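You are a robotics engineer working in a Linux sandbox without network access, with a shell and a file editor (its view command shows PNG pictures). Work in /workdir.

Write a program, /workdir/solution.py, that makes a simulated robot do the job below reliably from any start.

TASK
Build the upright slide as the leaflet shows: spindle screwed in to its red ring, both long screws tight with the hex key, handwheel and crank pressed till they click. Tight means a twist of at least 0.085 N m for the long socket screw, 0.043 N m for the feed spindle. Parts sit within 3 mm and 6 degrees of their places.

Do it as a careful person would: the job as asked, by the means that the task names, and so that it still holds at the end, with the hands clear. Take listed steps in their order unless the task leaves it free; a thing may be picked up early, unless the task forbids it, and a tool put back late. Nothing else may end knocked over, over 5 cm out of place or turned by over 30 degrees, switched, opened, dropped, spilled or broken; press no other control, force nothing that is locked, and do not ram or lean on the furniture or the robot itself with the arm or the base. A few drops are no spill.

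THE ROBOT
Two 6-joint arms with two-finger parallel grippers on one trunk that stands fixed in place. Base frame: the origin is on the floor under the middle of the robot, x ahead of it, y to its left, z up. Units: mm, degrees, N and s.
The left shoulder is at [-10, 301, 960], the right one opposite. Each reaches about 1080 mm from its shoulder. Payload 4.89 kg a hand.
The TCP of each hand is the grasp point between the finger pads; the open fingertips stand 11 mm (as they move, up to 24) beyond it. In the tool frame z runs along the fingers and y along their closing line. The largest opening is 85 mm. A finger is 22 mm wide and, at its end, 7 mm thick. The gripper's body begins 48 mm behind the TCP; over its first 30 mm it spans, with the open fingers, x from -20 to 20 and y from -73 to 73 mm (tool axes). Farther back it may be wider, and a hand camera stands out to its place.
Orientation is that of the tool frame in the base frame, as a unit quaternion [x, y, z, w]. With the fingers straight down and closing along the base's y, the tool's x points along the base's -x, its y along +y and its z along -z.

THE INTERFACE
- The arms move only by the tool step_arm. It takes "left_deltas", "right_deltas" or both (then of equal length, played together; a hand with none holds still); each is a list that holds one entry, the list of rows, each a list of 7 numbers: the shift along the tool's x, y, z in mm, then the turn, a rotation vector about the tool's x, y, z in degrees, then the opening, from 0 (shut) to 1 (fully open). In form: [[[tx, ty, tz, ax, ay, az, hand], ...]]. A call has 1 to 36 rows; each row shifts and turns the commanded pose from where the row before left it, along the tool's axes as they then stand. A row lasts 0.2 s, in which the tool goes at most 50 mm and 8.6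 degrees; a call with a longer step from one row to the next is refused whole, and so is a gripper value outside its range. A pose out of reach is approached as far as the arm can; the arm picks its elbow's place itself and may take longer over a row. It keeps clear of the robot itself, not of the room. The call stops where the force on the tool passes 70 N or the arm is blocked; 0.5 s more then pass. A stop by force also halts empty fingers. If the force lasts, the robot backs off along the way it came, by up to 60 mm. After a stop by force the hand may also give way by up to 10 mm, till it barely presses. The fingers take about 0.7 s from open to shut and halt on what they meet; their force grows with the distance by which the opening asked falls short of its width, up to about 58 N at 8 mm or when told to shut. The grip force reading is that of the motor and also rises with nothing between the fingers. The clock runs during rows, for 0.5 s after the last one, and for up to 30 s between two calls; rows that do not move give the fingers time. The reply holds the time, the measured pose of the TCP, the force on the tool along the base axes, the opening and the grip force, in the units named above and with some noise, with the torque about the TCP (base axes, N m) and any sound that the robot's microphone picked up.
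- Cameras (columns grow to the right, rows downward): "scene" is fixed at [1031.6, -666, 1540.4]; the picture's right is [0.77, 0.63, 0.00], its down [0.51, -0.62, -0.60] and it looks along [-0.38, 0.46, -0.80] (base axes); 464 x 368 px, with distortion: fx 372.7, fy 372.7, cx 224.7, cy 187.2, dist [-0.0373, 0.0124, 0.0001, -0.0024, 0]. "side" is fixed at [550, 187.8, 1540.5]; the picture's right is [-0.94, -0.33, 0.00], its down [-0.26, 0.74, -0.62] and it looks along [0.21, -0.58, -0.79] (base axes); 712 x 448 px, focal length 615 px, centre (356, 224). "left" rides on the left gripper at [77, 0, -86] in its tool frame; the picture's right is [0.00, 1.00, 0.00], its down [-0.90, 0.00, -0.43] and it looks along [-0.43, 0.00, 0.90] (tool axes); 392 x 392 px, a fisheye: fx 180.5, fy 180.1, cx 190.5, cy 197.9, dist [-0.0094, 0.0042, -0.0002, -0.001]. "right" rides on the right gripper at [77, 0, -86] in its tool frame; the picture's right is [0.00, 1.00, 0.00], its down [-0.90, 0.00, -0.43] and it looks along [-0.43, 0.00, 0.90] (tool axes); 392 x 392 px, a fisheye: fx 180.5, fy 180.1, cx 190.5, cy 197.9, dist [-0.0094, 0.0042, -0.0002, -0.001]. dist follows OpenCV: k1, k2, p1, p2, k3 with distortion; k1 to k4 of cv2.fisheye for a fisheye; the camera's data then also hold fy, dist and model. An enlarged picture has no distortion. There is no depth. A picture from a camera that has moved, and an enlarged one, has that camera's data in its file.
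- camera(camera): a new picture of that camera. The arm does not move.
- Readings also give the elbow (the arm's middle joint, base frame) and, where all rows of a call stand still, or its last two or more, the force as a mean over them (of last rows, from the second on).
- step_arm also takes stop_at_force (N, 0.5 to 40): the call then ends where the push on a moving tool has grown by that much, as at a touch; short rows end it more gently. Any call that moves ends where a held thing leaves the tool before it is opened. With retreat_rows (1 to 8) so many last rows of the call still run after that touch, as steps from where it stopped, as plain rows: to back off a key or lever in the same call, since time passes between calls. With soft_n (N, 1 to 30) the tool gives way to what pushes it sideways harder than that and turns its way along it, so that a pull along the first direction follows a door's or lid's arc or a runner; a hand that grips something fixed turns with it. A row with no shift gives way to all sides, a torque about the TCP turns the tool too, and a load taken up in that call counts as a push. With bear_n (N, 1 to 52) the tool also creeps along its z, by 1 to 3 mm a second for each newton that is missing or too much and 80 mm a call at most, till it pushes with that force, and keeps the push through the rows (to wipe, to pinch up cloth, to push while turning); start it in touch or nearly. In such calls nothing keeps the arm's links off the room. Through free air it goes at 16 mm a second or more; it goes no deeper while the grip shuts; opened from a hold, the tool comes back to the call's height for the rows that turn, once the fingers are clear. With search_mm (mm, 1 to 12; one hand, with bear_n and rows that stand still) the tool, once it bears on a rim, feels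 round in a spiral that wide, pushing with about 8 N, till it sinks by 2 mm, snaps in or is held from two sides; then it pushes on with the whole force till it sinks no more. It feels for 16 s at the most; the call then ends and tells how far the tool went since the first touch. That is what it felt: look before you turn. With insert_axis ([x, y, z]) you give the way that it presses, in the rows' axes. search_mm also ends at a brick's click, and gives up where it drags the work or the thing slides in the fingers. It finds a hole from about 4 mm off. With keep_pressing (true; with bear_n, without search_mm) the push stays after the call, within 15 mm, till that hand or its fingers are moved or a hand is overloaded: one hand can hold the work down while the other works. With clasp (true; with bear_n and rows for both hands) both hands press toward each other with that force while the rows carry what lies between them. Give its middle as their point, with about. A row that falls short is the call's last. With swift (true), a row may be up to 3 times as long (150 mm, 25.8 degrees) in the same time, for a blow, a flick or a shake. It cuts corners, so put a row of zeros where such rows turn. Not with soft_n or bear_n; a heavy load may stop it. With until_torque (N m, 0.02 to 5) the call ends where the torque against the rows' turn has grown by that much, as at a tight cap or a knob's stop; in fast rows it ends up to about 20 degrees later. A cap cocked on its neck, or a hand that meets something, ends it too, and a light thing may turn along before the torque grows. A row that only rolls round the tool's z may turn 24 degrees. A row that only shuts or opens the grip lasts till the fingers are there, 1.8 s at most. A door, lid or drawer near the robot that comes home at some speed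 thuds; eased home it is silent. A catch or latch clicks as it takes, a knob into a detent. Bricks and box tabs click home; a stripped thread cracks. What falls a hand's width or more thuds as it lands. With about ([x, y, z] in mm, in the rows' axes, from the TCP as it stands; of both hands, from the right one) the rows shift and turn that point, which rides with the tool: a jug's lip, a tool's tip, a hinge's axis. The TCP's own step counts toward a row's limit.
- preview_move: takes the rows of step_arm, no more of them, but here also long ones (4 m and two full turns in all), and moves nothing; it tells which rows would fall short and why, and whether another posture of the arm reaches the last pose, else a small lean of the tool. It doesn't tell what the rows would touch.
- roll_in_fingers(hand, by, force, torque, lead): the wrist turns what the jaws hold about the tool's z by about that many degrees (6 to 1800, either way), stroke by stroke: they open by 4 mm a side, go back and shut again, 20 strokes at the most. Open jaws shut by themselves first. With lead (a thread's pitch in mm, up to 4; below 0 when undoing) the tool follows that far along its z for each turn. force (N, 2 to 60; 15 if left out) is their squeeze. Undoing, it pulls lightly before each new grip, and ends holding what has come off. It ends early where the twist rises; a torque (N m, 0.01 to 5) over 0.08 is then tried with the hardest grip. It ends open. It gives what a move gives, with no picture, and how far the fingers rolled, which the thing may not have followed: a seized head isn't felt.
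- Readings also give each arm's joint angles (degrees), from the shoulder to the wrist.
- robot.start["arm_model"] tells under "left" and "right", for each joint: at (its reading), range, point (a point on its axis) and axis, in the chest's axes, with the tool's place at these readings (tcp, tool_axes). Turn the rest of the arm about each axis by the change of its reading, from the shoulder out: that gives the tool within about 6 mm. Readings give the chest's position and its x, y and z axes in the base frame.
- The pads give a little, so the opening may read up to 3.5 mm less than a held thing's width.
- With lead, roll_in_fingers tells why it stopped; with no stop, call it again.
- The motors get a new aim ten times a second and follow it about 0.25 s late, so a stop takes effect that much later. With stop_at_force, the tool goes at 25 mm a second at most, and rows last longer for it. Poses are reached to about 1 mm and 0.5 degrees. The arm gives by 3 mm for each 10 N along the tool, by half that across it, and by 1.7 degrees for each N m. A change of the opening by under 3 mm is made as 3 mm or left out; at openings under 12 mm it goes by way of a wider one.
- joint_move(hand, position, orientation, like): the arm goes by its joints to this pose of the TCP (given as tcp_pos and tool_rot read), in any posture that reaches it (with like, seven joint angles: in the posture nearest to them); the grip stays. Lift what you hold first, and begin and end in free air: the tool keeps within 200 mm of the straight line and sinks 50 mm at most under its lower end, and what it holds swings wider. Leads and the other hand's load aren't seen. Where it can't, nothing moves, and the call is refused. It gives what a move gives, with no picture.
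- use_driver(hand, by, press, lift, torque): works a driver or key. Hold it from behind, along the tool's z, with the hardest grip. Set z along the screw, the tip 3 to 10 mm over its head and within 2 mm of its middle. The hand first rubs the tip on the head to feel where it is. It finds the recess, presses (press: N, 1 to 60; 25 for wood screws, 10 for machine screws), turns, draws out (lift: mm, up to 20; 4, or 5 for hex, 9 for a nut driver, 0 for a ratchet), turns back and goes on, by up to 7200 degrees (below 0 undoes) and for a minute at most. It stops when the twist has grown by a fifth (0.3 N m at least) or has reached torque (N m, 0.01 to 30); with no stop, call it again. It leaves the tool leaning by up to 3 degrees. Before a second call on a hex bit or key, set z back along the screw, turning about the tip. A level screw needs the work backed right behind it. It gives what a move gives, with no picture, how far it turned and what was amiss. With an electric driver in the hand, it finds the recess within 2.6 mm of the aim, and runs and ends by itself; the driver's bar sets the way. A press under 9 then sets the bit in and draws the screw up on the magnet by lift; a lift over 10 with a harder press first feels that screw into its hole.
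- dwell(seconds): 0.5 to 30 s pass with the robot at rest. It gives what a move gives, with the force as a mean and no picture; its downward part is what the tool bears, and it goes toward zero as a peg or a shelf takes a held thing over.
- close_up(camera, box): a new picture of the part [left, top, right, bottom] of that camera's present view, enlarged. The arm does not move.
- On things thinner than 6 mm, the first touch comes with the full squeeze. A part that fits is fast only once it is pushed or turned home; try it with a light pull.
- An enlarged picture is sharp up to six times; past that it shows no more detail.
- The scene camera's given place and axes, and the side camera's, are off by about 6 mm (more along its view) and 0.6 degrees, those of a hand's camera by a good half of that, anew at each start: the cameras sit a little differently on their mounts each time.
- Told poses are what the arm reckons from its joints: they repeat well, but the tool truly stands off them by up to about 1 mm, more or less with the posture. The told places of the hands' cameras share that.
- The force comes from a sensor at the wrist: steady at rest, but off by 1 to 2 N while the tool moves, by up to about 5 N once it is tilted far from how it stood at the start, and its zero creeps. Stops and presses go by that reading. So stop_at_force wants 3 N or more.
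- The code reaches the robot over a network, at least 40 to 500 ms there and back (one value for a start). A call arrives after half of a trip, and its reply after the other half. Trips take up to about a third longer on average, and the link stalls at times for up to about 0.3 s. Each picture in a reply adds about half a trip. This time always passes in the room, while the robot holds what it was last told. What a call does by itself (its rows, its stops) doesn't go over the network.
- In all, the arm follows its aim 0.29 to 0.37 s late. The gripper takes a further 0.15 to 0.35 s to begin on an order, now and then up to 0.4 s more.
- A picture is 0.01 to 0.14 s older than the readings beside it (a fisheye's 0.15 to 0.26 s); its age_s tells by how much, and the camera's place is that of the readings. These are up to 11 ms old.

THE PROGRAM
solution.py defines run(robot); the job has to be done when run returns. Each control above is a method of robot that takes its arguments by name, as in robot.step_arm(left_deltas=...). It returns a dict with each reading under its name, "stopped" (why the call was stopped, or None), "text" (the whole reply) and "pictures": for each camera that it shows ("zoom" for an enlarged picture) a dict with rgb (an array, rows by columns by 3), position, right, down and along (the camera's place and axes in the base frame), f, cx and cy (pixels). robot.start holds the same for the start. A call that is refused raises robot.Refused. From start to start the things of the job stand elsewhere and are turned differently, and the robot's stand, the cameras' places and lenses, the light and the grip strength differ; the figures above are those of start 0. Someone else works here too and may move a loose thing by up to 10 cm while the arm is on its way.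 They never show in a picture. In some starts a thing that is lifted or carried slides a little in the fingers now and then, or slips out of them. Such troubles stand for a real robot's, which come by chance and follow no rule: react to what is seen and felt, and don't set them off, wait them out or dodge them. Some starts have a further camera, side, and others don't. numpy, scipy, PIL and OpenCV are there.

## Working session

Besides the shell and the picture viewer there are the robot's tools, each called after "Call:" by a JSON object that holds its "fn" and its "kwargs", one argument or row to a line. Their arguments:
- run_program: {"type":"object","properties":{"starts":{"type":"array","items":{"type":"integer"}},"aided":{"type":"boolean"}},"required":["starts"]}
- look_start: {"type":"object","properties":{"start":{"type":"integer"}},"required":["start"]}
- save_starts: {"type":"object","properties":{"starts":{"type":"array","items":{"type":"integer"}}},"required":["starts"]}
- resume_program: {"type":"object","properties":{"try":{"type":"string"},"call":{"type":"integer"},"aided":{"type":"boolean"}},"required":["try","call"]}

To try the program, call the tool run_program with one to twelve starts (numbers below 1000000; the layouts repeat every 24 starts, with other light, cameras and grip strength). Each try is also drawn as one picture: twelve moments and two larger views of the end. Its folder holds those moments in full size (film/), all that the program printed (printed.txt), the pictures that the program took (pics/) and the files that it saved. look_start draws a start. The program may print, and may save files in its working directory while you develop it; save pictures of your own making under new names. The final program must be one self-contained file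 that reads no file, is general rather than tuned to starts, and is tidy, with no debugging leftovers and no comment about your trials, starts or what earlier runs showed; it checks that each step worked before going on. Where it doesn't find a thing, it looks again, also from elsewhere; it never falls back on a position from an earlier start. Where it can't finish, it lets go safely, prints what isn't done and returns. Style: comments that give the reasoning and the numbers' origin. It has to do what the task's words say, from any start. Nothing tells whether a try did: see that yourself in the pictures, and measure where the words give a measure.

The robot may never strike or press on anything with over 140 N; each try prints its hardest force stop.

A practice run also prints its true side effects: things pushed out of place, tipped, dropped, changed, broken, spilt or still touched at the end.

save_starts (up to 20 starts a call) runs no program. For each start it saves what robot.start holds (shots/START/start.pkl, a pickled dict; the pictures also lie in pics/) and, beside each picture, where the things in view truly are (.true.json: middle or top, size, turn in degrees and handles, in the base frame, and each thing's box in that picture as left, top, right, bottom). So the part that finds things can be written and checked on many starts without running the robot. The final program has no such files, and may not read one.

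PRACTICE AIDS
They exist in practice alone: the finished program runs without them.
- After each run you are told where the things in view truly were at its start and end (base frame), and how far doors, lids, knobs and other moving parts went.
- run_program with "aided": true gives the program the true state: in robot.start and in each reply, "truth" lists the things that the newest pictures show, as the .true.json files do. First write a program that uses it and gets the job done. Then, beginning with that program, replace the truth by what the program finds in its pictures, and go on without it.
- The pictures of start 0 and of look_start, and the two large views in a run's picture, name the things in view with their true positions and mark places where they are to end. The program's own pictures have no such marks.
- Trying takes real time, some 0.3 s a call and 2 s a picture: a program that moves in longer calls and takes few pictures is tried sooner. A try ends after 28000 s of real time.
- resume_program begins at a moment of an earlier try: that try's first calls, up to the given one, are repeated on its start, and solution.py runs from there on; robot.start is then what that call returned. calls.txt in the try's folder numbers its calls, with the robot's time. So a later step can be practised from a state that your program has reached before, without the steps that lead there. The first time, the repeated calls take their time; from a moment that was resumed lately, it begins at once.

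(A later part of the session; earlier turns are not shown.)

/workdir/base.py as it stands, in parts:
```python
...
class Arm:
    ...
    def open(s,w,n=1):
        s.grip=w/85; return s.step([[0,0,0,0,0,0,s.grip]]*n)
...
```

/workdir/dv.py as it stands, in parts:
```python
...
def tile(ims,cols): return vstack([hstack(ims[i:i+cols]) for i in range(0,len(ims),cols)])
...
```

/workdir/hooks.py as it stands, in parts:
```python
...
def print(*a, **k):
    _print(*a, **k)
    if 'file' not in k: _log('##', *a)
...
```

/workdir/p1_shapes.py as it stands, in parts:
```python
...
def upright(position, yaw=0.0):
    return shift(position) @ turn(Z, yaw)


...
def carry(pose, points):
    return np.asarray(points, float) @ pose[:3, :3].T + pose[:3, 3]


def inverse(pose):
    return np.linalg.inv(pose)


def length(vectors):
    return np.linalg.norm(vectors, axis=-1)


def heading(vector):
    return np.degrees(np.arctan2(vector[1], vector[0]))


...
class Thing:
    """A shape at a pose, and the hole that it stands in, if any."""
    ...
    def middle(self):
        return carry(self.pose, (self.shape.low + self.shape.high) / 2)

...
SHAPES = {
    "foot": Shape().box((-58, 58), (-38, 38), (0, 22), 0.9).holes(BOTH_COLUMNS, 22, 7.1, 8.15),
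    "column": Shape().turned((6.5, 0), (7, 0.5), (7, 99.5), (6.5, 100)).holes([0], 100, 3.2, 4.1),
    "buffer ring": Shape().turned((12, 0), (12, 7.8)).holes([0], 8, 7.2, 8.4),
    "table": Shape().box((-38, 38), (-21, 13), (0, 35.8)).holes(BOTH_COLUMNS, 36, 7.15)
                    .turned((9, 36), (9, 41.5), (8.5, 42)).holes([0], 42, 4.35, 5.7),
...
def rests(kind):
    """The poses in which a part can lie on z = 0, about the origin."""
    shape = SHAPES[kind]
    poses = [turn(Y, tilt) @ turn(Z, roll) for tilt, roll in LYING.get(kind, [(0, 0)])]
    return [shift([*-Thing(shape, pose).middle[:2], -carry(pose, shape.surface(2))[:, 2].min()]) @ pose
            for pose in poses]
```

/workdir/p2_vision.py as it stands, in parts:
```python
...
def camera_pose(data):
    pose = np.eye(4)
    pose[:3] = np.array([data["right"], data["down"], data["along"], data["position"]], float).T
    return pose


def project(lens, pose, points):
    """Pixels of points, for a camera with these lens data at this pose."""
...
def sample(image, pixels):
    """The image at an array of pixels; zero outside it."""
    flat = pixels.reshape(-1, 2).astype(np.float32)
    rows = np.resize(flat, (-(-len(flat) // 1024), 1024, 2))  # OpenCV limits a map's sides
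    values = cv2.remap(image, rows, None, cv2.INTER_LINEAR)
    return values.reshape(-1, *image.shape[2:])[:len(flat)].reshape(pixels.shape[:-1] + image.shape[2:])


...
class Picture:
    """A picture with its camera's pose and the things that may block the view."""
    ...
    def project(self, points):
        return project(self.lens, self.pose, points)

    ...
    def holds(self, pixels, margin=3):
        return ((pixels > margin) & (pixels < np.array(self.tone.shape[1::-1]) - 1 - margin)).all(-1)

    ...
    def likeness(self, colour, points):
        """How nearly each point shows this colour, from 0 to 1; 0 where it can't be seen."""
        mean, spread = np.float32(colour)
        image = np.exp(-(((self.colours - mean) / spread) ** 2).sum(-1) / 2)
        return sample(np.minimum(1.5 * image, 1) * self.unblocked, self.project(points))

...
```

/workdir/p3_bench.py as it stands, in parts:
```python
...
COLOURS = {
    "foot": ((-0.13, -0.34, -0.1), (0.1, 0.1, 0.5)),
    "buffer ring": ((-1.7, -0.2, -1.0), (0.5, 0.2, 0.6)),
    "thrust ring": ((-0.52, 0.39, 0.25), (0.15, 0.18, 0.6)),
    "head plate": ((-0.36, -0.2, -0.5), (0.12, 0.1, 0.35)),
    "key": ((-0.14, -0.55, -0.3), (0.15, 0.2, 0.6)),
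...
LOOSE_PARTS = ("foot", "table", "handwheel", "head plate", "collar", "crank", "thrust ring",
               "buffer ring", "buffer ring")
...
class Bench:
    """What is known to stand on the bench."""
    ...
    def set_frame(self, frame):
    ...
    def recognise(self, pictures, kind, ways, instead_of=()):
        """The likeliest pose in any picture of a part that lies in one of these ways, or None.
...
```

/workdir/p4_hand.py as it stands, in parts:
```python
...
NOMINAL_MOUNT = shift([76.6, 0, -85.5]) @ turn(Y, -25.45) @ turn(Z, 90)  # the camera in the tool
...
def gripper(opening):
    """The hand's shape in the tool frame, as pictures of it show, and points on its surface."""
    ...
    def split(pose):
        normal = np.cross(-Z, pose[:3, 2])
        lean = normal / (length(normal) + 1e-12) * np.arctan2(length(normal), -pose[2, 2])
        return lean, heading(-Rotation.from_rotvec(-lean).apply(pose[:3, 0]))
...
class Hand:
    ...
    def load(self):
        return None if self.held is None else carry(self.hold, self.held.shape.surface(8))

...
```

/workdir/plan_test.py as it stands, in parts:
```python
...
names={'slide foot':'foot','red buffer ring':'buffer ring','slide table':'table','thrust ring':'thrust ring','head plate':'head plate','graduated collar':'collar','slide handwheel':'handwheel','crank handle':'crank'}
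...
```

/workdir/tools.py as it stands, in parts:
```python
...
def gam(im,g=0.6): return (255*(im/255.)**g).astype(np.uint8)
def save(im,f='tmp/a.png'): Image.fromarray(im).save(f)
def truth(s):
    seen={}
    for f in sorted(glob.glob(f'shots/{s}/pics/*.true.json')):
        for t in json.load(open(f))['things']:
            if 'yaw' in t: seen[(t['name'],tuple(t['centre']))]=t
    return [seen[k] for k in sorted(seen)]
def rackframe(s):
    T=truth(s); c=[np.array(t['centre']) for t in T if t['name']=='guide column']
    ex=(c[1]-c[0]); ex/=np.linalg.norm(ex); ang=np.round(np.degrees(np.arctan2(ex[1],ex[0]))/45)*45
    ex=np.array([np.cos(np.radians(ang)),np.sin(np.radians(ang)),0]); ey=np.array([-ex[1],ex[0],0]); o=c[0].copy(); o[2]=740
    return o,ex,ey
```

```bash
cd /workdir; sed -n 381,760p p6_job.py
```

```text
            height = part.position[2] - place[2, 3]
            if abs(height) < slack:
                return
            if height < 0:
                break
            if height > entry - slack:
                # A blow on the rim may have turned the part between the pads.
                hand.rise(5)
                hand.measure_hold()
        if part.name in ("spindle", "screw") and height < 10:
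            # A thread catches at the first touch, and would bring the whole slide along.
            hand.line(turn(Z, 100, part.position) @ hand.pose)
        hand.rise(entry + 12 - height, step=5)
        raise Setback(f"the {part.name} does not go home")

    def let_go(self, place):
        hand = self.hand
        part, hand.held = hand.held, None
        hand.set_fingers(min(hand.width + 2 * RELEASE_GAP + 1, FULL_OPENING))
        part.pose = place
        hand.back_off()

    def set_down(self, places):
        """Puts the held part on the mat, at the first of the places that has room for the hand."""
        hand = self.hand
        place = next((place for place in places if best_placing(
            hand, hand.held, hand.hold, hand.width, [place], HOVER) is not None), None)
        if place is None:
            raise Setback(f"no room to put the {hand.held.name} down")
        hand.travel(shift(14 * Z) @ place @ inverse(hand.hold))
        hand.measure_hold()
        hand.settle(shift(10 * Z) @ place @ inverse(hand.hold), within=1)
        if not hand.lower(20, force=6, step=1.6):
            raise Setback("the mat was not felt")
        self.let_go(place)

    def stand(self, part, options):
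        """Stands a part in a hole: the first of the options (hole, spins) that the hand can manage."""
        hand = self.hand
        for hole, spins in options:
            places = [lean @ hole.pose @ turn(Z, spin) for lean in (np.eye(4), self.tipping(hole)) for spin in spins]
            lift = hole.depth + 12
            if hand.held is not part:
                if part.hole and not any(self.plans(part, places, lift)):
                    continue
                self.fetch(part, places, lift)
            place = best_placing(hand, part, hand.hold, hand.width, places, lift)
            if place is not None:
                mouth = Thing(hole.mouth, hole.pose @ shift(hole.depth * Z))
                place = self.aim([mouth], place @ inverse(hand.hold)) @ place
                self.origin = place, hole  # if it slips now, that is where it is likely to land
                self.lower_onto(place, hole.depth)
                part.hole = hole
                return self.let_go(place)
        raise Setback(f"no hole to stand the {part.name} in")

    def return_key(self):
        """Puts the key back as it stood at first, unless it is there."""
        key, home = self.key, self.bench.holes["key"][0]
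        if key.hole is not home or length(rotation_between(key.pose, home.pose)) > 20:
            self.stand(key, [(home, [0])])

    def put_away(self):
        """Frees the hand of what it holds."""
        part = self.hand.held
        if part is None:
            return
        if part.name in RACK_HOLES:
            self.stand(part, [(hole, EVERY_SPIN) for hole in self.bench.free_holes(part.name)])
        else:
            self.set_down(self.free_places(part))


# ---------------------------------------------------------------------------------------- job

# Where a part goes on the foot: its x, the height of its underside when home and when it first
# meets its seat, the faces to aim by with their x and height, and the ways it may be turned.
Seat = namedtuple("Seat", "kind x home entry marks spins", defaults=[EVERY_SPIN])
COLUMN_TOPS = [(COLUMN_TOP, x, 112) for x in BOTH_COLUMNS]
COLUMN_SEATS = [Seat("column", x, 12, 22, [(FOOT_HOLE, x, 22)]) for x in BOTH_COLUMNS]
RING_SEATS = [Seat("buffer ring", x, 22, 112, [(COLUMN_TOP, x, 112)]) for x in BOTH_COLUMNS]
TABLE_SEAT = Seat("table", 0, 30, 112, COLUMN_TOPS, [0])
SPINDLE_SEAT = Seat("spindle", 0, 70, 72, [(NUT_MOUTH, 0, 72)])
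THRUST_SEAT = Seat("thrust ring", 0, 104.5, 146, COLUMN_TOPS)
PLATE_SEAT = Seat("head plate", 0, 108, 146, COLUMN_TOPS, [0, 180])
SCREW_SEATS = [Seat("screw", x, 12, 124, [(PLATE_HOLE, x, 124)]) for x in BOTH_COLUMNS]
COLLAR_SEAT = Seat("collar", 0, 124, 146, [(SPINDLE_TOP, 0, 146)])
WHEEL_SEAT = Seat("handwheel", 0, 138.2, 146, [(COLLAR_TOP, 0, 136)], [0])
CRANK_SEAT = Seat("crank", CRANK_OFFSET, 146, 153, [(CRANK_HOLE, CRANK_OFFSET, 153)])
FINISHED_SLIDE = Shape().solid((-58, 58), (-38, 38), (0, 22)).solid((-44, 44), (-32, 32), (0, 160))
RING_FALL = 24  # the palm would meet the column's top 18 mm before a buffer ring is down
# Threads: the way down to the stop, the pitch, and a twist of about twice what counts as tight.
SPINDLE_TRAVEL, SPINDLE_PITCH, SPINDLE_TWIST = 9.0, 1.5, 0.1
SCREW_TRAVEL, SCREW_PITCH, SCREW_TWIST, SOCKET_DEPTH = 6.0, 1.0, 0.15, 4.0
STROKE_START, STROKE = 160, 300  # five flats of the hexagon, so the key fits again where it began
PRESS_FORCES = (25, 38, 50)  # push fits take up to 45 N
ATTEMPTS = 6


class Job(Handler):
    """The steps of the leaflet."""

    def has_room(self):
        """Whether the hand can fit the table, lift the screws in and turn the key where the foot stands."""
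        hand, pose = self.hand, self.foot.pose
        obstacles = hand.obstacles(ignore=[self.foot])

        def is_clear(x, z, yaws, room):
            tools = (pose @ tool_pose((x, 0, z), yaw) for yaw in yaws)
            return (hand.clearance(tool, obstacles, 68, None, room, ARM_MARGIN + 8) >= room for tool in tools)

        yaws = heading(pose[:3, 3] - hand.shoulder) - heading(pose[:3, 0]) + np.arange(-150, 151, 60)
        return (all(all(is_clear(x, 230, yaws, 15)) and sum(is_clear(x, 310, yaws, 15)) > 3 for x in BOTH_COLUMNS)
                and any(is_clear(0, 73, (0, 180), 5)))

    def ready_foot(self):
        self.put_away()
        self.return_key()
        for _ in range(4):
            self.inspect(self.foot)
            if self.has_room():
                self.read_label(self.foot)
                self.built = [self.foot]
                return
            self.relocate(self.foot, self.has_room)
        raise Setback("no room round the foot")

    def lay_out(self):
        """Brings round the parts that the arm could not get at past the finished slide."""
        def is_open(part):
            return suppose(self.foot, lambda: any(self.any_grasps(part)), shape=FINISHED_SLIDE)

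        self.put_away()
        for part in itertools.filterfalse(is_open, self.loose()):
            self.inspect(part)
            self.move(part, functools.partial(is_open, part))

    def bring(self, seat, fall=0):
        """Fetches a part and holds it on its seat, or `fall` above; returns it and its place."""
        hand, entry = self.hand, seat.entry - seat.home - fall

        def places():
            return [self.foot.pose @ upright([seat.x, 0, seat.home + fall], spin) for spin in seat.spins]

        if hand.held is None or hand.held.name != seat.kind:
            self.put_away()
            self.return_key()
            self.fetch(next(part for part in self.named(seat.kind) if part not in self.built), places(), entry + 12)
        part, like = hand.held, self.placing(places(), entry + 12) @ inverse(hand.hold)
        self.track_foot(like)
        marks = [Thing(shape, self.foot.pose @ shift([x, 0, z])) for shape, x, z in seat.marks]
        place = self.aim(marks, like) @ self.placing(places(), entry + 12)
        home = shift(-fall * Z) @ place
        try:
            self.lower_onto(place, entry, is_rest=not fall)
        except Dropped:
            part.pose = home
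            if not self.is_seated(part):
                raise
        self.built.append(part)
        return part, home

    def fit(self, seat, fall=0):
        """Fits a part; one that could not be felt home is looked at afterward."""
        part, home = self.bring(seat, fall)
        if self.hand.held:
            self.let_go(home)
        if fall and not self.is_seated(part):
            self.built.remove(part)
            raise Dropped(part)

    def is_seated(self, part):
        """Whether a picture of the slide shows the part where it should be."""
        picture = self.look_at_foot()
        if part.name == "buffer ring":  # half hidden by its column, but unmistakably red
            return picture.likeness(COLOURS[part.name], around(carry(part.pose, 8 * Z), 20)).max() > 0.4
        return match(picture, part, flat_play(part.position, 1)).quality > 0.75

    def screw_in_spindle(self):
        """Rolls the spindle in by hand until its red ring stops it, and feels that it is down."""
        hand, spindle = self.hand, self.built[-1]
        if hand.held is spindle and length(carry(hand.hold, [0 * Z, 70 * Z])[:, :2]).max() > 1.5:
            self.let_go(spindle.pose)  # the wrist has to roll about the spindle's own axis
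        if hand.held is not spindle:
            self.track_foot()
            self.close_round(spindle)
        hand.held = None
        for _ in range(5):
            stopped = hand.call("roll_in_fingers", hand=hand.name, by=1800, force=20,
                                torque=SPINDLE_TWIST, lead=SPINDLE_PITCH)
            if stopped:
                break
        hand.opening = hand.width
        hand.back_off()
        spindle.pose = self.foot.pose @ shift((SPINDLE_SEAT.home - SPINDLE_TRAVEL) * Z)
        proud = hand.touch(carry(spindle.pose, spindle.shape.high * Z))
        hand.rise(15)
        if not stopped or "twist" not in stopped or proud > HEIGHT_SLACK:
            spindle.pose = shift(max(proud, 0) * Z) @ spindle.pose
            raise Setback("the spindle is not down to its ring")

    def close_round(self, part):
        """Puts the open fingers round a fitted part."""
        hand = self.hand
        grasp = next(grasps(hand, part, [0], GRIPS[part.name].ways), None)
        if grasp is None:
            raise Setback(f"no room for the fingers round the {part.name}")
        hand.travel(shift(HOVER * Z) @ grasp.pose)
        hand.set_fingers(grasp.opening)
        hand.settle(shift(HOVER * Z) @ grasp.pose)
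        if hand.lower(HOVER, force=6, step=2.5):
            hand.rise(HOVER)
            raise Setback(f"the fingers met something above the {part.name}")

    def tighten(self, seat):
        """Brings the key over a screw and drives it down."""
        hand, key = self.hand, self.key
        spot = carry(self.foot.pose, seat.x * X)
        screw = min(self.named("screw"), key=lambda screw: length(screw.position - spot))

        def head():
            return carry(screw.pose, screw.shape.high * Z)

        if hand.held is not key:
            self.put_away()
            self.fetch(key, [upright(head(), spin) for spin in EVERY_SPIN], 15)
        self.track_foot()
        like = self.stroke_start(head())
        screw.pose = self.aim([Thing(SCREW_HEAD, shift(head()))], like) @ screw.pose
        self.check_hold()  # here, since the black tip would not show against the black plate
        if length(hand.hold[:2, 2]) > np.radians(3):
            self.put_away()
            raise Setback("the key has turned in the fingers")
        hand.travel(shift(15 * Z) @ self.stroke_start(head()))
        try:
            self.drive(screw, self.foot.position[2] + seat.home - SCREW_TRAVEL)
        finally:
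            hand.roll(-5)  # under twist the key might bind in the socket and lift the slide
            hand.rise(12, step=4, stop_at_force=20)

    def stroke_start(self, tip):
        """The tool's pose with the key's tip at this point and the wrist wound back for a stroke."""
        hand = self.hand
        pose = tool_pose(tip, heading(tip - hand.shoulder))
        for _ in range(3):
            pose = shift(tip - carry(pose, hand.hold[:3, 3])) @ pose
            posture = hand.posture(pose)
            if posture is None:
                raise Setback("the screw is out of reach")
            pose = pose @ turn(Z, posture[0] - STROKE_START)
        return shift(tip - carry(pose, hand.hold[:3, 3])) @ pose

    def drive(self, screw, bottom):
        """Turns a screw stroke by stroke until the twist rises with the screw at height `bottom`.

        The socket's countersink centres a tip that comes within 1 mm.  There the key takes the
        screw along by friction, and drops in as soon as their flats line up.  A stroke in which
        the key does not sink has missed the countersink, and the next is tried a little aside.
        """
        hand, key = self.hand, self.hand.held
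        aim = carry(screw.pose, screw.shape.high * Z)
        nudges = iter(NUDGES)
        tip = aim + 1.7 * next(nudges)
        for _ in range(20):
            hand.settle(self.stroke_start(tip + 4 * Z), hand.hold[:3, 3], within=0.5)
            hand.lower(16, force=4, step=1.5, soft_n=1.5)
            start, idle = key.position, hand.reading("torque")[2]
            stopped = hand.roll(STROKE, about=hand.hold[:3, 3].tolist(), bear_n=6, soft_n=2,
                                until_torque=0.7 * SCREW_TWIST)
            proud = key.position[2] + SOCKET_DEPTH - screw.shape.high[2] - bottom
            # A stop slackens the twist, so it is built up again and read at rest.
            for _ in range(5 if stopped and proud < HEIGHT_SLACK else 0):
                hand.roll(6, rest=3)
                if hand.reading("torque")[2] - idle > SCREW_TWIST:
                    screw.pose = shift((bottom - screw.position[2]) * Z) @ screw.pose
                    return
            if start[2] - key.position[2] > 0.45:
                screw.pose = shift(-min(STROKE / 360 * SCREW_PITCH, screw.position[2] - bottom) * Z) @ screw.pose
                tip = start * [1, 1, 0] + carry(screw.pose, screw.shape.high * Z) * Z
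            elif (nudge := next(nudges, None)) is not None:
                tip = (aim + 1.7 * nudge) * [1, 1, 0] + tip * Z
            else:
                break
            # The push has wound the arm up by 3 mm, which a lift has to make good as well.
            hand.play([[0, 0, -(SOCKET_DEPTH + 7) / 2, 0, 0, 0]] * 2)
            hand.roll(hand.side * hand.reading("joint angles")[-1] - STROKE_START)
        raise Setback("the screw does not come tight")

    def press(self):
        """Presses the part last fitted with shut fingertips, harder and harder until it clicks."""
        hand, part = self.hand, self.built[-1]
        hand.touch(carry(part.pose, part.shape.high * Z))
        hand.sounds.clear()
        for force in PRESS_FORCES:
            hand.play([np.zeros(6)] * 10, bear_n=force)
            if hand.sounds:
                break
        hand.back_off()
        if not hand.sounds:
            raise Setback(f"the {part.name} did not click")
        part.pose = shift(-1.2 * Z) @ part.pose

    def clear_hands(self):
        self.put_away()
        self.hand.travel(self.hand.raised(self.hand.pose, self.bench.height + 300))

    def give_up(self):
        """Puts down what is held, if need be right below the hand, and takes the hand away."""
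        hand = self.hand
        self.lost.clear()
        if hand is None or self.attempt(self.clear_hands):
            return
        with contextlib.suppress(Setback):
            if hand.held is not None:
                hand.lower(hand.pose[2, 3] - self.bench.height, force=6)
                self.let_go(hand.held.pose)
            hand.rise(100, stop_at_force=10)

    def steps(self):
        do = functools.partial
        return [("finding the bench", self.find_bench),
                ("setting out the foot", self.ready_foot),
                ("laying the parts out", self.lay_out),
                *[("fitting a column", do(self.fit, seat)) for seat in COLUMN_SEATS],
                *[("fitting a buffer ring", do(self.fit, seat, RING_FALL)) for seat in RING_SEATS],
                ("fitting the table", do(self.fit, TABLE_SEAT)),
                ("starting the spindle", do(self.bring, SPINDLE_SEAT)),
                ("screwing the spindle in", self.screw_in_spindle),
                ("fitting the thrust ring", do(self.fit, THRUST_SEAT)),
                ("fitting the head plate", do(self.fit, PLATE_SEAT)),
                *[("putting a screw in", do(self.fit, seat)) for seat in SCREW_SEATS],
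                *[("tightening a screw", do(self.tighten, seat)) for seat in SCREW_SEATS],
                ("putting the key back", self.return_key),
                ("fitting the collar", do(self.fit, COLLAR_SEAT)),
                ("fitting the handwheel", do(self.fit, WHEEL_SEAT)),
                ("pressing the handwheel home", self.press),
                ("fitting the crank", do(self.fit, CRANK_SEAT)),
                ("pressing the crank home", self.press),
                ("clearing the hands", self.clear_hands)]

    def attempt(self, step):
        """Tries a step until it works; False if it never does."""
        for _ in range(ATTEMPTS):
            try:
                if self.lost:
                    self.survey()
                step()
                return True
            except Setback as trouble:
                print(f"  setback: {trouble}")
                self.setbacks += 1
                if isinstance(trouble, Dropped):
                    # It is looked for where it came from first, and then all over the mat.
                    trouble.part.pose, trouble.part.hole = self.origin
        return False


def run(robot):
    job = Job(robot)
    steps = job.steps()
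    for number, (name, step) in enumerate(steps):
        if not job.attempt(step):
            job.give_up()
            print("Not done:", "; ".join(name for name, _ in steps[number:]))
            return
    print("The upright slide is built.")
```

```bash
cd /workdir; ls runs | tail -12; grep -E "relocate|##|inspect foot|attempt" runs/029_start39/log.txt | cut -c1-200 | head -50
```

```text
027_start0
028_start0
029_start30
029_start32
029_start33
029_start35
029_start36
029_start39
029_start42
029_start51
029_start58
029_start69
[  47.5| 24] attempt ('=======', 'find_bench', [], True) cpu 3.2
[  71.0| 38] ##   setback: not found: buffer ring
[ 123.1| 53]   match3 inspect foot q0.99 [-0.24 -1.16  0.83] [ 933.12 -275.26  740.35] truth slide foot [ 0.88 -0.74 -0.35] tilt 0
[ 150.4| 68] relocate ('foot', array([ 869.95, -228.95,  751.35])) cpu 0.9
[ 153.6| 71]   match6 inspect foot q0.99 [ 0.02  1.53 -0.73] [ 871.47 -229.68  740.35] truth slide foot [-0.47 -0.32 -0.35] tilt 0
[ 176.0| 84] relocate ('foot', array([ 869.95, -228.95,  751.35])) cpu 0.7
[ 179.1| 87]   match9 inspect foot q0.99 [ 0.2   1.24 -0.37] [ 871.19 -229.32  740.35] truth slide foot [-0.19 -0.68 -0.35] tilt 0
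[ 202.7|101] relocate ('foot', array([ 869.95, -228.95,  751.35])) cpu 0.8
[ 205.9|104]   match12 inspect foot q0.99 [0.18 0.95 0.04] [ 870.89 -228.91  740.35] truth slide foot [ 0.11 -1.09 -0.35] tilt 0
[ 227.8|117] relocate ('foot', array([ 869.95, -228.95,  751.35])) cpu 0.7
[ 227.8|117] ##   setback: no room round the foot
[ 231.0|120]   match15 inspect foot q1.00 [-0.12  1.67 -0.16] [ 871.62 -229.11  740.35] truth slide foot [ 0.38 -0.89 -0.35] tilt 0
[ 256.6|135] relocate ('foot', array([ 869.95, -228.95,  751.35])) cpu 0.8
[ 259.8|138]   match18 inspect foot q1.00 [-0.22  0.83 -0.64] [ 870.77 -229.59  740.35] truth slide foot [ 0.23 -0.41 -0.35] tilt 0
[ 283.2|152] relocate ('foot', array([ 869.95, -228.95,  751.35])) cpu 0.8
[ 286.4|155]   match21 inspect foot q1.00 [ 0.22  1.46 -0.38] [ 871.41 -229.33  740.35] truth slide foot [ 0.59 -0.67 -0.35] tilt 0
[ 311.4|170] relocate ('foot', array([ 869.95, -228.95,  751.35])) cpu 0.7
[ 314.6|173]   match24 inspect foot q1.00 [-0.    0.72 -0.01] [ 870.66 -228.96  740.35] truth slide foot [ 0.34 -1.04 -0.35] tilt 0
[ 336.7|186] relocate ('foot', array([ 869.95, -228.95,  751.35])) cpu 0.7
[ 336.7|186] ##   setback: no room round the foot
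[ 339.9|189]   match27 inspect foot q1.00 [-0.01  1.09 -0.43] [ 871.03 -229.38  740.35] truth slide foot [-0.03 -0.62 -0.35] tilt 0
[ 369.0|205] relocate ('foot', array([ 869.95, -228.95,  751.35])) cpu 0.8
[ 372.1|208]   match30 inspect foot q1.00 [-0.02  0.2  -0.13] [ 870.15 -229.07  740.35] truth slide foot [ 0.85 -0.93 -0.35] tilt 0
[ 375.0|210] attempt ('=======', 'ready_foot', [], True) cpu 42.8
[ 387.4|214] attempt ('=======', 'lay_out', [], True) cpu 7.9
[ 434.8|240] attempt ('=======', 'fit', [('column', -24.0)], True) cpu 2.1
[ 470.0|263] attempt ('=======', 'fit', [('column', 24.0)], True) cpu 1.6
[ 516.9|291] ##   setback: the buffer ring left the fingers
[ 519.8|293] ##   setback: the buffer ring is not where it was
[ 546.7|307] ##   setback: not found: buffer ring
[ 566.6|320] ##   setback: not found: buffer ring
[ 605.1|333] ##   setback: not found: buffer ring
[ 665.0|349] ##   setback: not found: buffer ring
[ 665.0|349] attempt ('=======', 'fit', [('buffer ring', -24.0)], False) cpu 80.0
[ 694.0|350] attempt ('=======', 'clear_hands', [], True) cpu 0.0
[ 694.0|350] ## Not done: fitting a buffer ring; fitting a buffer ring; fitting the table; starting the spindle; screwing the spindle in; fitting the thrust ring; fitting the head plate; putting a scr
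```

```bash
cd /workdir; cat mock.py; cat mockall.sh; cat ed.py; ls runs/029_start33 | head -30; ls runs/029_start33/pics | head -40
```

```text
"""runs the whole program on a kinematic stand-in: true places, perfect matches"""
import sys
import dv
from dv import *
from plan_test import names
G=dv.__dict__
class Mock:
    class Refused(Exception): pass
    def __init__(s,n):
        s.start=pickle.load(open(f'shots/{n}/start.pkl','rb')); s.state={k:v for k,v in s.start.items() if k!='pictures'}; s.T={}; s.t=0; s.n=0; s.width=0; s.pics=0
        for h in ('left','right'):
            T=shift(s.start[h+'_tcp_pos']); T[:3,:3]=Rotation.from_quat(s.start[h+'_tool_rot']).as_matrix(); s.T[h]=T
    def reply(s,stopped=None,text=''):
        s.n+=1
        for h,T in s.T.items(): s.state[h+'_tcp_pos']=T[:3,3].tolist(); s.state[h+'_tool_rot']=Rotation.from_matrix(T[:3,:3]).as_quat().tolist()
        return dict(s.state,stopped=stopped,text=text,time=s.t)
    def step_arm(s,**k):
        h='left' if 'left_deltas' in k else 'right'; rows=k[h+'_deltas'][0]; assert 1<=len(rows)<=36
        for r in rows:
            assert length(r[:3])<=50 and (length(r[3:6])<=8.6 or abs(r[5])<=24 and length(r[:5])==0) and 0<=r[6]<=1,r
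            D=shift(r[:3]); D[:3,:3]=Rotation.from_rotvec(r[3:6],degrees=True).as_matrix(); s.T[h]=s.T[h]@D; s.t+=0.2
            if r[6]>0: s.width=0
            s.state[h+'_gripper_width']=max(r[6]*85,s.width)
        s.t+=1
        return s.reply(text='heard: snap' if 'bear_n' in k else '')
    def close_up(s,camera,box):
        C=s.T[camera]@NOMINAL_MOUNT; s.pics+=1
        return dict(s.reply(),pictures={'zoom':dict(rgb=np.zeros((8,8,3),np.uint8),right=C[:3,0],down=C[:3,1],along=C[:3,2],position=C[:3,3],f=500,cx=4,cy=4)})
    def roll_in_fingers(s,hand,**k):
        s.T[hand]=shift(-9*Z)@s.T[hand]; s.width=0; s.state[hand+'_gripper_width']=18; s.t+=140; return s.reply('the twist rose')
    def use_driver(s,hand,**k):
        s.T[hand]=shift(-15*Z)@s.T[hand]@turn(Z,0); s.t+=160; return s.reply('the twist has grown','turned: 2100')
def simulate(n,verbose=False):
    r=Mock(n); out=[]
    G['match']=lambda pic,thing,plays:Match(thing.pose,0.9,np.zeros(len(plays))); G['edge_fit']=lambda p,t:0
    o,ex,ey=rackframe(n); G['rack_guesses']=lambda p:[(1,upright(o,heading(ex)))]
    Hand.calibrate=lambda s,si,a,height_error:a
    Picture.likeness=lambda s,c,p:np.float32([c is not G['FOOT_FLANK']])
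    todo=[t for t in truth(n) if t['name'] in names]
    def recognise(s,pics,kind,ways,instead_of=()):
        t=next((t for t in todo if names[t['name']]==kind),None)
        if t is None: return s.frame@shift([150,-330,0])@rests(kind)[0]
        todo.remove(t); return upright([*t['centre'][:2],740],t['yaw']+{'crank':-90,'foot':180}.get(kind,0))@G['rests'](kind)[0]
    Bench.recognise=recognise
    def lower(s,distance,force,step=3,**o):
        f=sys._getframe(1); who=f.f_code.co_name
        if who=='lower_onto' and f.f_locals['is_rest']: s.line(shift(-(distance-9)*Z)@s.pose,step); return True
        if who in('touch','set_down'): s.line(shift(-(12 if who=='touch' else 10)*Z)@s.pose,step); return True
        s.line(shift(-distance*Z)@s.pose,step)
        if who=='pick':
            r.width=f.f_locals['grasp'].width; g=f.f_locals['grasp']; lean=round(np.degrees(np.arccos(-g.pose[2,2])))
            if sys._getframe(2).f_code.co_name!='fetch' or lean>20: out.append(f"{sys._getframe(2).f_code.co_name} {f.f_locals['part'].name} {lean}")
        return False
    Hand.lower=lower
    def drive(s,screw,bottom):
        h=s.hand; ob=h.obstacles(); p=s.stroke_start(carry(screw.pose,screw.shape.high*Z)-10*Z); h.line(p)
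        g=min(h.clearance(p@turn(Z,a),ob,margin=5) for a in range(0,325,20))
        if g<8: out.append(f'drive gap {g:.0f}')
        h.roll(300); screw.pose=shift(-6*Z)@screw.pose; r.t+=90
    Job.drive=drive
    stand=Handler.stand
    def stood(s,part,options):
        stand(s,part,options)
        if sys._getframe(1).f_code.co_name!='return_key': out.append(f'stand {part.name} {carry(inverse(s.bench.frame),part.position).round()}')
    Job.stand=stood
    look=Hand.look
    def looked(s,point,*a,**k):
        p=look(s,point,*a,**k); tilt=np.degrees(np.arccos((p.eye-point)[2]/length(p.eye-point))); who=sys._getframe(1)
        if tilt>10 and who.f_code.co_name in('aim','inspect'): out.append(f"{who.f_code.co_name}:{getattr(who.f_locals.get('part') or s.held,'name','')}@{tilt:.0f}")
        return p
    Hand.look=looked
    G['print']=lambda *a:out.append('>>'+' '.join(map(str,a)))
    t0=time.time()
    try: run(r)
    finally: Hand.look=look
    print(n,*out,f'{r.n} calls {r.pics} pics {r.t:.0f}s cpu {time.time()-t0:.0f}',sep=' | ',flush=True)
if __name__=='__main__':
    for n in (map(int,sys.argv[1:]) if sys.argv[1:] else range(24)): simulate(n)
#!/bin/bash
cd /workdir; python3 mock.py 0 2 4 6 8 10 12 14 16 18 20 22 > tmp/m1.txt 2>&1 & python3 mock.py 1 3 5 7 9 11 13 15 17 19 21 23 > tmp/m2.txt 2>&1; wait
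cat tmp/m1.txt tmp/m2.txt | sort -n | sed -e 's/>>Not done: \([^;]*\);[^|]*/NOT DONE \1 /' -e 's/>>The upright slide is built./OK/' | python3 -c "
import sys,itertools
for l in sys.stdin: print(' | '.join(k for k,_ in itertools.groupby(l.rstrip().split(' | '))))"
def sub(f,a,b,n=1):
    s=open(f).read(); assert s.count(a)>=1,(f,a); open(f,'w').write(s.replace(a,b) if n==0 else s.replace(a,b,n))
def between(f,a,b,new):
    s=open(f).read(); i=s.index(a); j=s.index(b,i+1) if b else len(s); open(f,'w').write(s[:i]+new+s[j:])
calls.txt
film
film.png
log.txt
m001.jpg
m001.pkl
m002.jpg
m002.pkl
m003.jpg
m003.pkl
m004.jpg
m004.pkl
m005.jpg
m005.pkl
m006.jpg
m006.pkl
m007.jpg
m007.pkl
m008.jpg
m008.pkl
m009.jpg
m009.pkl
m010.jpg
m010.pkl
m011.jpg
m011.pkl
m012.jpg
m012.pkl
m013.jpg
m013.pkl
000_left.json
000_left.png
000_right.json
000_right.png
000_scene.json
000_scene.png
000_side.json
000_side.png
005_zoom.json
005_zoom.png
008_zoom.json
008_zoom.png
010_zoom.json
010_zoom.png
012_zoom.json
012_zoom.png
015_zoom.json
015_zoom.png
017_zoom.json
017_zoom.png
020_zoom.json
020_zoom.png
022_zoom.json
022_zoom.png
025_zoom.json
025_zoom.png
033_zoom.json
033_zoom.png
036_zoom.json
036_zoom.png
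038_zoom.json
038_zoom.png
041_zoom.json
041_zoom.png
045_zoom.json
045_zoom.png
047_zoom.json
047_zoom.png
051_zoom.json
051_zoom.png
```

```bash
cd /workdir; cat dv.py | head -70; cat runs/029_start33/pics/033_zoom.json; grep -E "survey|##" runs/029_start3[2369]/log.txt | cut -c1-260 | head -24; grep -n close_up runs/029_start33/calls.txt | head -24 | cut -c1-100
```

```text
"""offline helpers: exec the parts, overlays"""
import sys, time, os
import tools
from tools import load, corr, hstack, vstack, gam, save, truth, rackframe, glob, json, pickle, Image
for f in ('p1_shapes.py','p2_vision.py','p3_bench.py','p4_hand.py','p5_grasp.py','p6_job.py'):
    if os.path.exists(f): exec(compile(open(f).read(),f,'exec'))
def overlay(pic,shape,pose,scale=1.5,g=0.7,text=None,crop=False):
    o=Outline(pic,shape,pose,[Play(X,1)],np.zeros(1))
    im=cv2.resize(gam(np.asarray(pic.lens['rgb']),g),None,fx=scale,fy=scale,interpolation=cv2.INTER_CUBIC)
    if len(o.points):
        px,n,_=o.at(np.zeros(1)); st=pic.edge_strength(px,n,1)
        q=(px+0.5)*scale-0.5
        for p,s in zip(q,st):
            cv2.circle(im,tuple(np.round(p).astype(int)),0 if scale<2.5 else 1,(255,255,0) if s>0.25 else (255,0,255),-1)
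        if crop:
            lo=np.maximum(q.min(0)-25,0).astype(int); hi=(q.max(0)+25).astype(int); im=im[lo[1]:hi[1],lo[0]:hi[0]].copy()
    if text: cv2.putText(im,text,(3,12),0,0.42,(255,255,255))
    return im
def tile(ims,cols): return vstack([hstack(ims[i:i+cols]) for i in range(0,len(ims),cols)])
def mshape(v):
    s=Shape(); s.__dict__.update(v); s.circles=[(*c,0)[:3] for c in s.circles]; return s
def mload(run,i):
    m=pickle.load(open(f'runs/{run}/m{i:03d}.pkl','rb'))
    pic=Picture(m['lens'],m['pose'],m['tool'],[Thing(mshape(s),p) for s,p in m['blockers']])
    return m,pic,Thing(mshape(m['shape']),m['start'],m['name']),[Play(*p) for p in m['plays']]
def overlay(pic,thing,scale=1.5,g=0.7,text=None,crop=False):
    o=Outline(pic,thing,[Play(X,1)],np.zeros(1))
    im=cv2.resize(gam(np.asarray(pic.lens['rgb']),g),None,fx=scale,fy=scale,interpolation=cv2.INTER_CUBIC)
    if len(o.points):
        px,n,_=o.at(np.zeros(1)); st=pic.edge_strength(px,n,1); q=(px+0.5)*scale-0.5
        for p,s in zip(q,st): cv2.circle(im,tuple(np.round(p).astype(int)),0 if scale<2.5 else 1,(255,255,0) if s>0.25 else (255,0,255),-1)
        if crop:
            lo=np.maximum(q.min(0)-25,0).astype(int); hi=(q.max(0)+25).astype(int); im=im[lo[1]:hi[1],lo[0]:hi[0]].copy()
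    if text: cv2.putText(im,text,(3,12),0,0.42,(255,255,255))
    return im
np.set_printoptions(precision=2,suppress=True,linewidth=200)
{"position": [794.1, -135.1, 1055.8], "right": [1.0, 0.001, 0.0017], "down": [0.0002, -0.901, 0.4338], "along": [0.0019, -0.4338, -0.901], "f": 283.0, "cx": 203.4, "cy": 394.9, "age_s": 0.197}runs/029_start32/log.txt:[  87.3| 38] survey RAISED not found: foot, buffer ring
runs/029_start32/log.txt:[  87.3| 38] ##   setback: not found: foot, buffer ring
runs/029_start32/log.txt:[ 119.4| 51] survey RAISED not found: buffer ring
runs/029_start32/log.txt:[ 119.4| 51] ##   setback: not found: buffer ring
runs/029_start32/log.txt:[ 165.3| 65] survey [('foot', [784.0, -339.0, 752.0]), ('table', [995.0, -193.0, 762.0]), ('handwheel', [891.0, -215.0, 749.0]), ('head plate', [789.0, -213.0, 749.0]), ('collar', [920.0, -329.0, 747.0]), ('crank', [743.0, 36.0, 747.0]
runs/029_start32/log.txt:[ 362.4|151] ##   setback: the buffer ring left the fingers
runs/029_start32/log.txt:[ 366.0|153] ##   setback: the buffer ring is not where it was
runs/029_start32/log.txt:[ 392.7|166] survey RAISED not found: buffer ring
runs/029_start32/log.txt:[ 392.7|166] ##   setback: not found: buffer ring
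runs/029_start32/log.txt:[ 417.4|179] survey RAISED not found: buffer ring
runs/029_start32/log.txt:[ 417.4|179] ##   setback: not found: buffer ring
runs/029_start32/log.txt:[ 476.1|194] survey RAISED not found: buffer ring
runs/029_start32/log.txt:[ 476.1|194] ##   setback: not found: buffer ring
runs/029_start32/log.txt:[ 527.4|207] survey RAISED not found: buffer ring
runs/029_start32/log.txt:[ 527.4|207] ##   setback: not found: buffer ring
runs/029_start32/log.txt:[ 556.0|208] ## Not done: fitting a buffer ring; fitting a buffer ring; fitting the table; starting the spindle; screwing the spindle in; fitting the thrust ring; fitting the head plate; putting a screw in; putting a screw in; tighteni
runs/029_start33/log.txt:[  72.9| 38] survey RAISED not found: handwheel
runs/029_start33/log.txt:[  72.9| 38] ##   setback: not found: handwheel
runs/029_start33/log.txt:[ 100.1| 51] survey [('foot', [953.0, -350.0, 752.0]), ('table', [852.0, -360.0, 762.0]), ('handwheel', [937.0, -474.0, 749.0]), ('head plate', [798.0, -509.0, 749.0]), ('collar', [760.0, -389.0, 747.0]), ('crank', [929.0, -213.0, 747.
runs/029_start33/log.txt:[ 378.2|187] ##   setback: the buffer ring left the fingers
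runs/029_start33/log.txt:[ 381.0|189] ##   setback: the buffer ring is not where it was
runs/029_start33/log.txt:[ 408.9|203] survey RAISED not found: buffer ring
runs/029_start33/log.txt:[ 408.9|203] ##   setback: not found: buffer ring
runs/029_start33/log.txt:[ 428.8|216] survey RAISED not found: buffer ring
4:4 10.8 s close_up
6:6 13.3 s close_up
8:8 15.6 s close_up
10:10 18.0 s close_up
12:12 20.5 s close_up
14:14 24.6 s close_up
16:16 29.0 s close_up
18:18 33.6 s close_up
20:20 40.5 s close_up
27:27 51.7 s close_up
29:29 54.9 s close_up
31:31 57.8 s close_up
33:33 60.5 s close_up
36:36 70.3 s close_up
38:38 73.0 s close_up
41:41 86.2 s close_up
43:43 88.9 s close_up
45:45 91.8 s close_up
47:47 94.6 s close_up
49:49 97.5 s close_up
51:51 100.2 s close_up
53:53 125.3 s close_up
55:55 128.6 s close_up
66:66 166.9 s close_up
```

```bash
cd /workdir; cat > t_survey.py <<'EOF'
"""first survey of recorded runs, offline"""
import dv
from dv import *
from plan_test import names
def setup(run):
    ms=sorted(glob.glob(f'runs/{run}/m*.pkl'))
    m=next(m for m in (pickle.load(open(f,'rb')) for f in ms) if m['who']=='inspect')
    mount=inverse(m['tool'])@m['pose']; bench=Bench(); bench.set_frame(m['blockers'][1][1])
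    pics=[]
    for f in sorted(glob.glob(f'runs/{run}/pics/*_zoom.json'))[6:]:
        d=json.load(open(f))
        if d['f']>450:
            if pics: break
            continue
        d['rgb']=np.array(Image.open(f[:-4]+'png').convert('RGB'))
        tool=camera_pose(d)@inverse(NOMINAL_MOUNT)
        pics.append(Picture(d,tool@mount,tool,[Thing(gripper(0)[0],tool)]))
    return bench,pics
def survey(run,first=6,verbose=False):
    bench,pics=setup(run); pics=pics[:first]; n=int(run.split('start')[1])%24
    T=[t for t in truth(n) if t['name'] in names]; out=[]; t0=time.process_time()
    for part in sorted([Thing(SHAPES[k],None,k) for k in LOOSE_PARTS],key=lambda part:-np.prod(part.shape.high-part.shape.low)):
        log=[]; ml=dv.match_lying
        def spy(p,t,*a):
            r=ml(p,t,*a); log.append((t.middle[:2].round(),round(r.quality,2))); return r
        dv.match_lying=spy
        pose=bench.recognise(pics,part.name,rests(part.name)[:1]); dv.match_lying=ml
        true=[np.array(t['centre']) for t in T if names[t['name']]==part.name]
        if pose is None: out.append(f'MISS {part.name} true {true} {log}'); continue
        part.pose=pose; bench.parts.append(part); e=min(length((t-part.middle)[:2]) for t in true)
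        if e>5: out.append(f'WRONG {part.name} {e:.0f} at {part.middle.round()} true {true} {log}')
    print(run,len(pics),f'{time.process_time()-t0:.0f}s',*out,sep='\n   ' if out else ' ',flush=True)
if __name__=='__main__':
    for run in sys.argv[1:]: survey(run.replace('runs/','').strip('/'))
EOF
python3 t_survey.py runs/029_* 2>&1 | cut -c1-330
```

```text
029_start30 6 10s
029_start32
   6
   9s
   MISS foot true [array([ 784., -338.,  751.])] [(array([ 806., -322.]), 0.45)]
   MISS buffer ring true [array([ 913., -390.,  744.]), array([977.,  44., 744.])] []
029_start33
   6
   8s
   MISS handwheel true [array([ 937., -474.,  748.])] []
029_start35
   6
   9s
   MISS handwheel true [array([ 937., -400.,  748.])] [(array([1042., -158.]), 0.44)]
029_start36
   6
   11s
   MISS handwheel true [array([ 943., -339.,  748.])] [(array([1056., -398.]), 0.53), (array([ 858., -295.]), 0.29)]
029_start39
   6
   10s
   MISS buffer ring true [array([ 735., -368.,  744.]), array([ 754., -280.,  744.])] []
029_start42 6 10s
029_start51 6 11s
029_start58 6 10s
029_start69 6 9s
```

```bash
cd /workdir; cat > d22.py <<'EOF'
from t_survey import *
rows=[]
for run,kind,p in (('029_start32','foot',[784,-338,760]),('029_start32','buffer ring',[913,-390,747]),('029_start32','buffer ring',[977,44,747]),('029_start33','handwheel',[937,-474,755]),('029_start35','handwheel',[937,-400,755]),('029_start36','handwheel',[943,-339,755]),('029_start39','buffer ring',[735,-368,747]),('029_start39','buffer ring',[754,-280,747])):
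    bench,pics=setup(run); row=[]
    for i,pic in enumerate(pics[:6]):
        px=pic.project(np.array(p,float))
        if pic.holds(px,-10):
            q=np.array(p,float)+([12,12,0] if kind=='handwheel' else [9,0,0] if 'ring' in kind else [0,20,0])
            print(run,kind,i,px.round(),'col',sample(pic.colours,pic.project(q[None]))[0],'lik',pic.likeness(COLOURS[kind],q[None]), 'rgb',sample(np.float32(pic.lens['rgb']),pic.project(q[None]))[0].round())
            im=np.array(pic.lens['rgb']); cv2.circle(im,tuple(px.astype(int)),3,(255,0,255),1); cv2.putText(im,f'{run[-2:]} {kind} {i}',(3,14),0,0.5,(255,255,0)); row.append(cv2.resize(im,(300,300),interpolation=cv2.INTER_AREA))
    rows+=row[:2]
save(tile(rows,5),'tmp/a.png') if False else Image.fromarray(tile(rows,5)).save('tmp/a.png')
EOF
python3 d22.py
```

```text
029_start32 foot 3 [269. 290.] col [-0. -0. -0.] lik [1.] rgb [55. 75. 91.]
029_start32 buffer ring 2 [274. 377.] col [-2. -0. -1.] lik [0.] rgb [116.  20.  19.]
029_start32 buffer ring 5 [204. 367.] col [-0. -0. -0.] lik [0.] rgb [36. 42. 37.]
029_start32 buffer ring 1 [122. 142.] col [-2. -0. -1.] lik [1.] rgb [134.  34.  36.]
029_start33 handwheel 2 [232. 369.] col [-0. -0.  0.] lik [0.] rgb [104. 109. 107.]
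029_start33 handwheel 5 [113. 348.] col [-0. -0.  1.] lik [0.] rgb [170. 177. 178.]
029_start35 handwheel 2 [307. 365.] col [-0. -0.  0.] lik [0.] rgb [119. 119. 108.]
029_start35 handwheel 5 [181. 342.] col [-0. -0.  1.] lik [0.] rgb [160. 161. 150.]
029_start36 handwheel 2 [251. 309.] col [-0. -0.  0.] lik [1.] rgb [122. 128. 119.]
029_start39 buffer ring 3 [170. 316.] col [-0. -0. -1.] lik [0.] rgb [47. 46. 43.]
029_start39 buffer ring 3 [130. 200.] col [-2. -0. -1.] lik [1.] rgb [152.  35.  33.]
```

View /workdir/tmp/a.png

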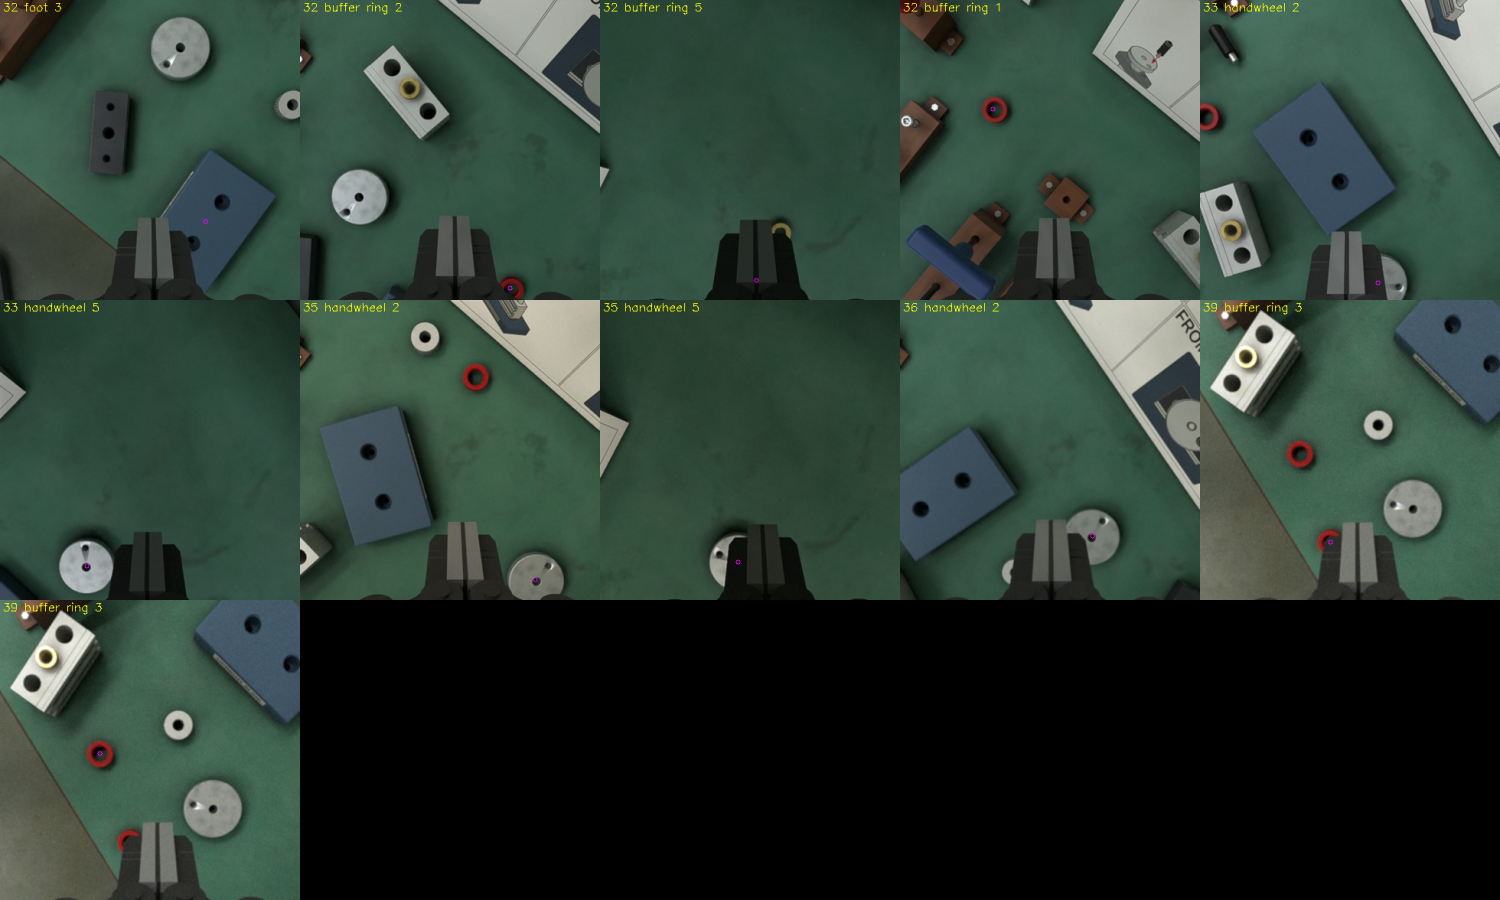

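```bash
cd /workdir; cat > d23.py <<'EOF'
from dv import *
from plan_test import names
P=[]
for n in range(24):
    o,ex,ey=rackframe(n); F=upright(o,heading(ex))
    for t in truth(n):
        if t['name'] in names and names[t['name']] in LOOSE_PARTS: P.append(carry(inverse(F),t['centre'])[:2])
P=np.array(P); print(len(P),P.min(0),P.max(0))
H,xe,ye=np.histogram2d(P[:,0],P[:,1],bins=[np.arange(-100,301,50),np.arange(-500,201,50)]); print(ye.astype(int)); 
for x,r in zip(xe,H.astype(int)): print(int(x),r)
EOF
python3 d23.py
```

```text
216 [ -78. -420.] [269. 143.]
[-500 -450 -400 -350 -300 -250 -200 -150 -100  -50    0   50  100  150  200]
-100 [0 0 0 0 1 0 2 0 1 1 4 1 1 0]
-50 [ 0  0  0  4  4  5  7  9 10  0  0  0  8  0]
0 [0 1 1 4 4 3 3 8 8 0 0 0 2 0]
50 [0 2 5 3 1 5 3 4 3 0 1 0 3 0]
100 [0 0 4 3 3 4 7 6 1 2 0 0 3 0]
150 [0 0 2 5 3 3 3 3 4 3 0 3 6 0]
200 [0 0 0 0 1 2 2 4 4 3 3 2 1 0]
250 [0 0 0 0 0 0 0 1 2 0 1 0 0 0]
```

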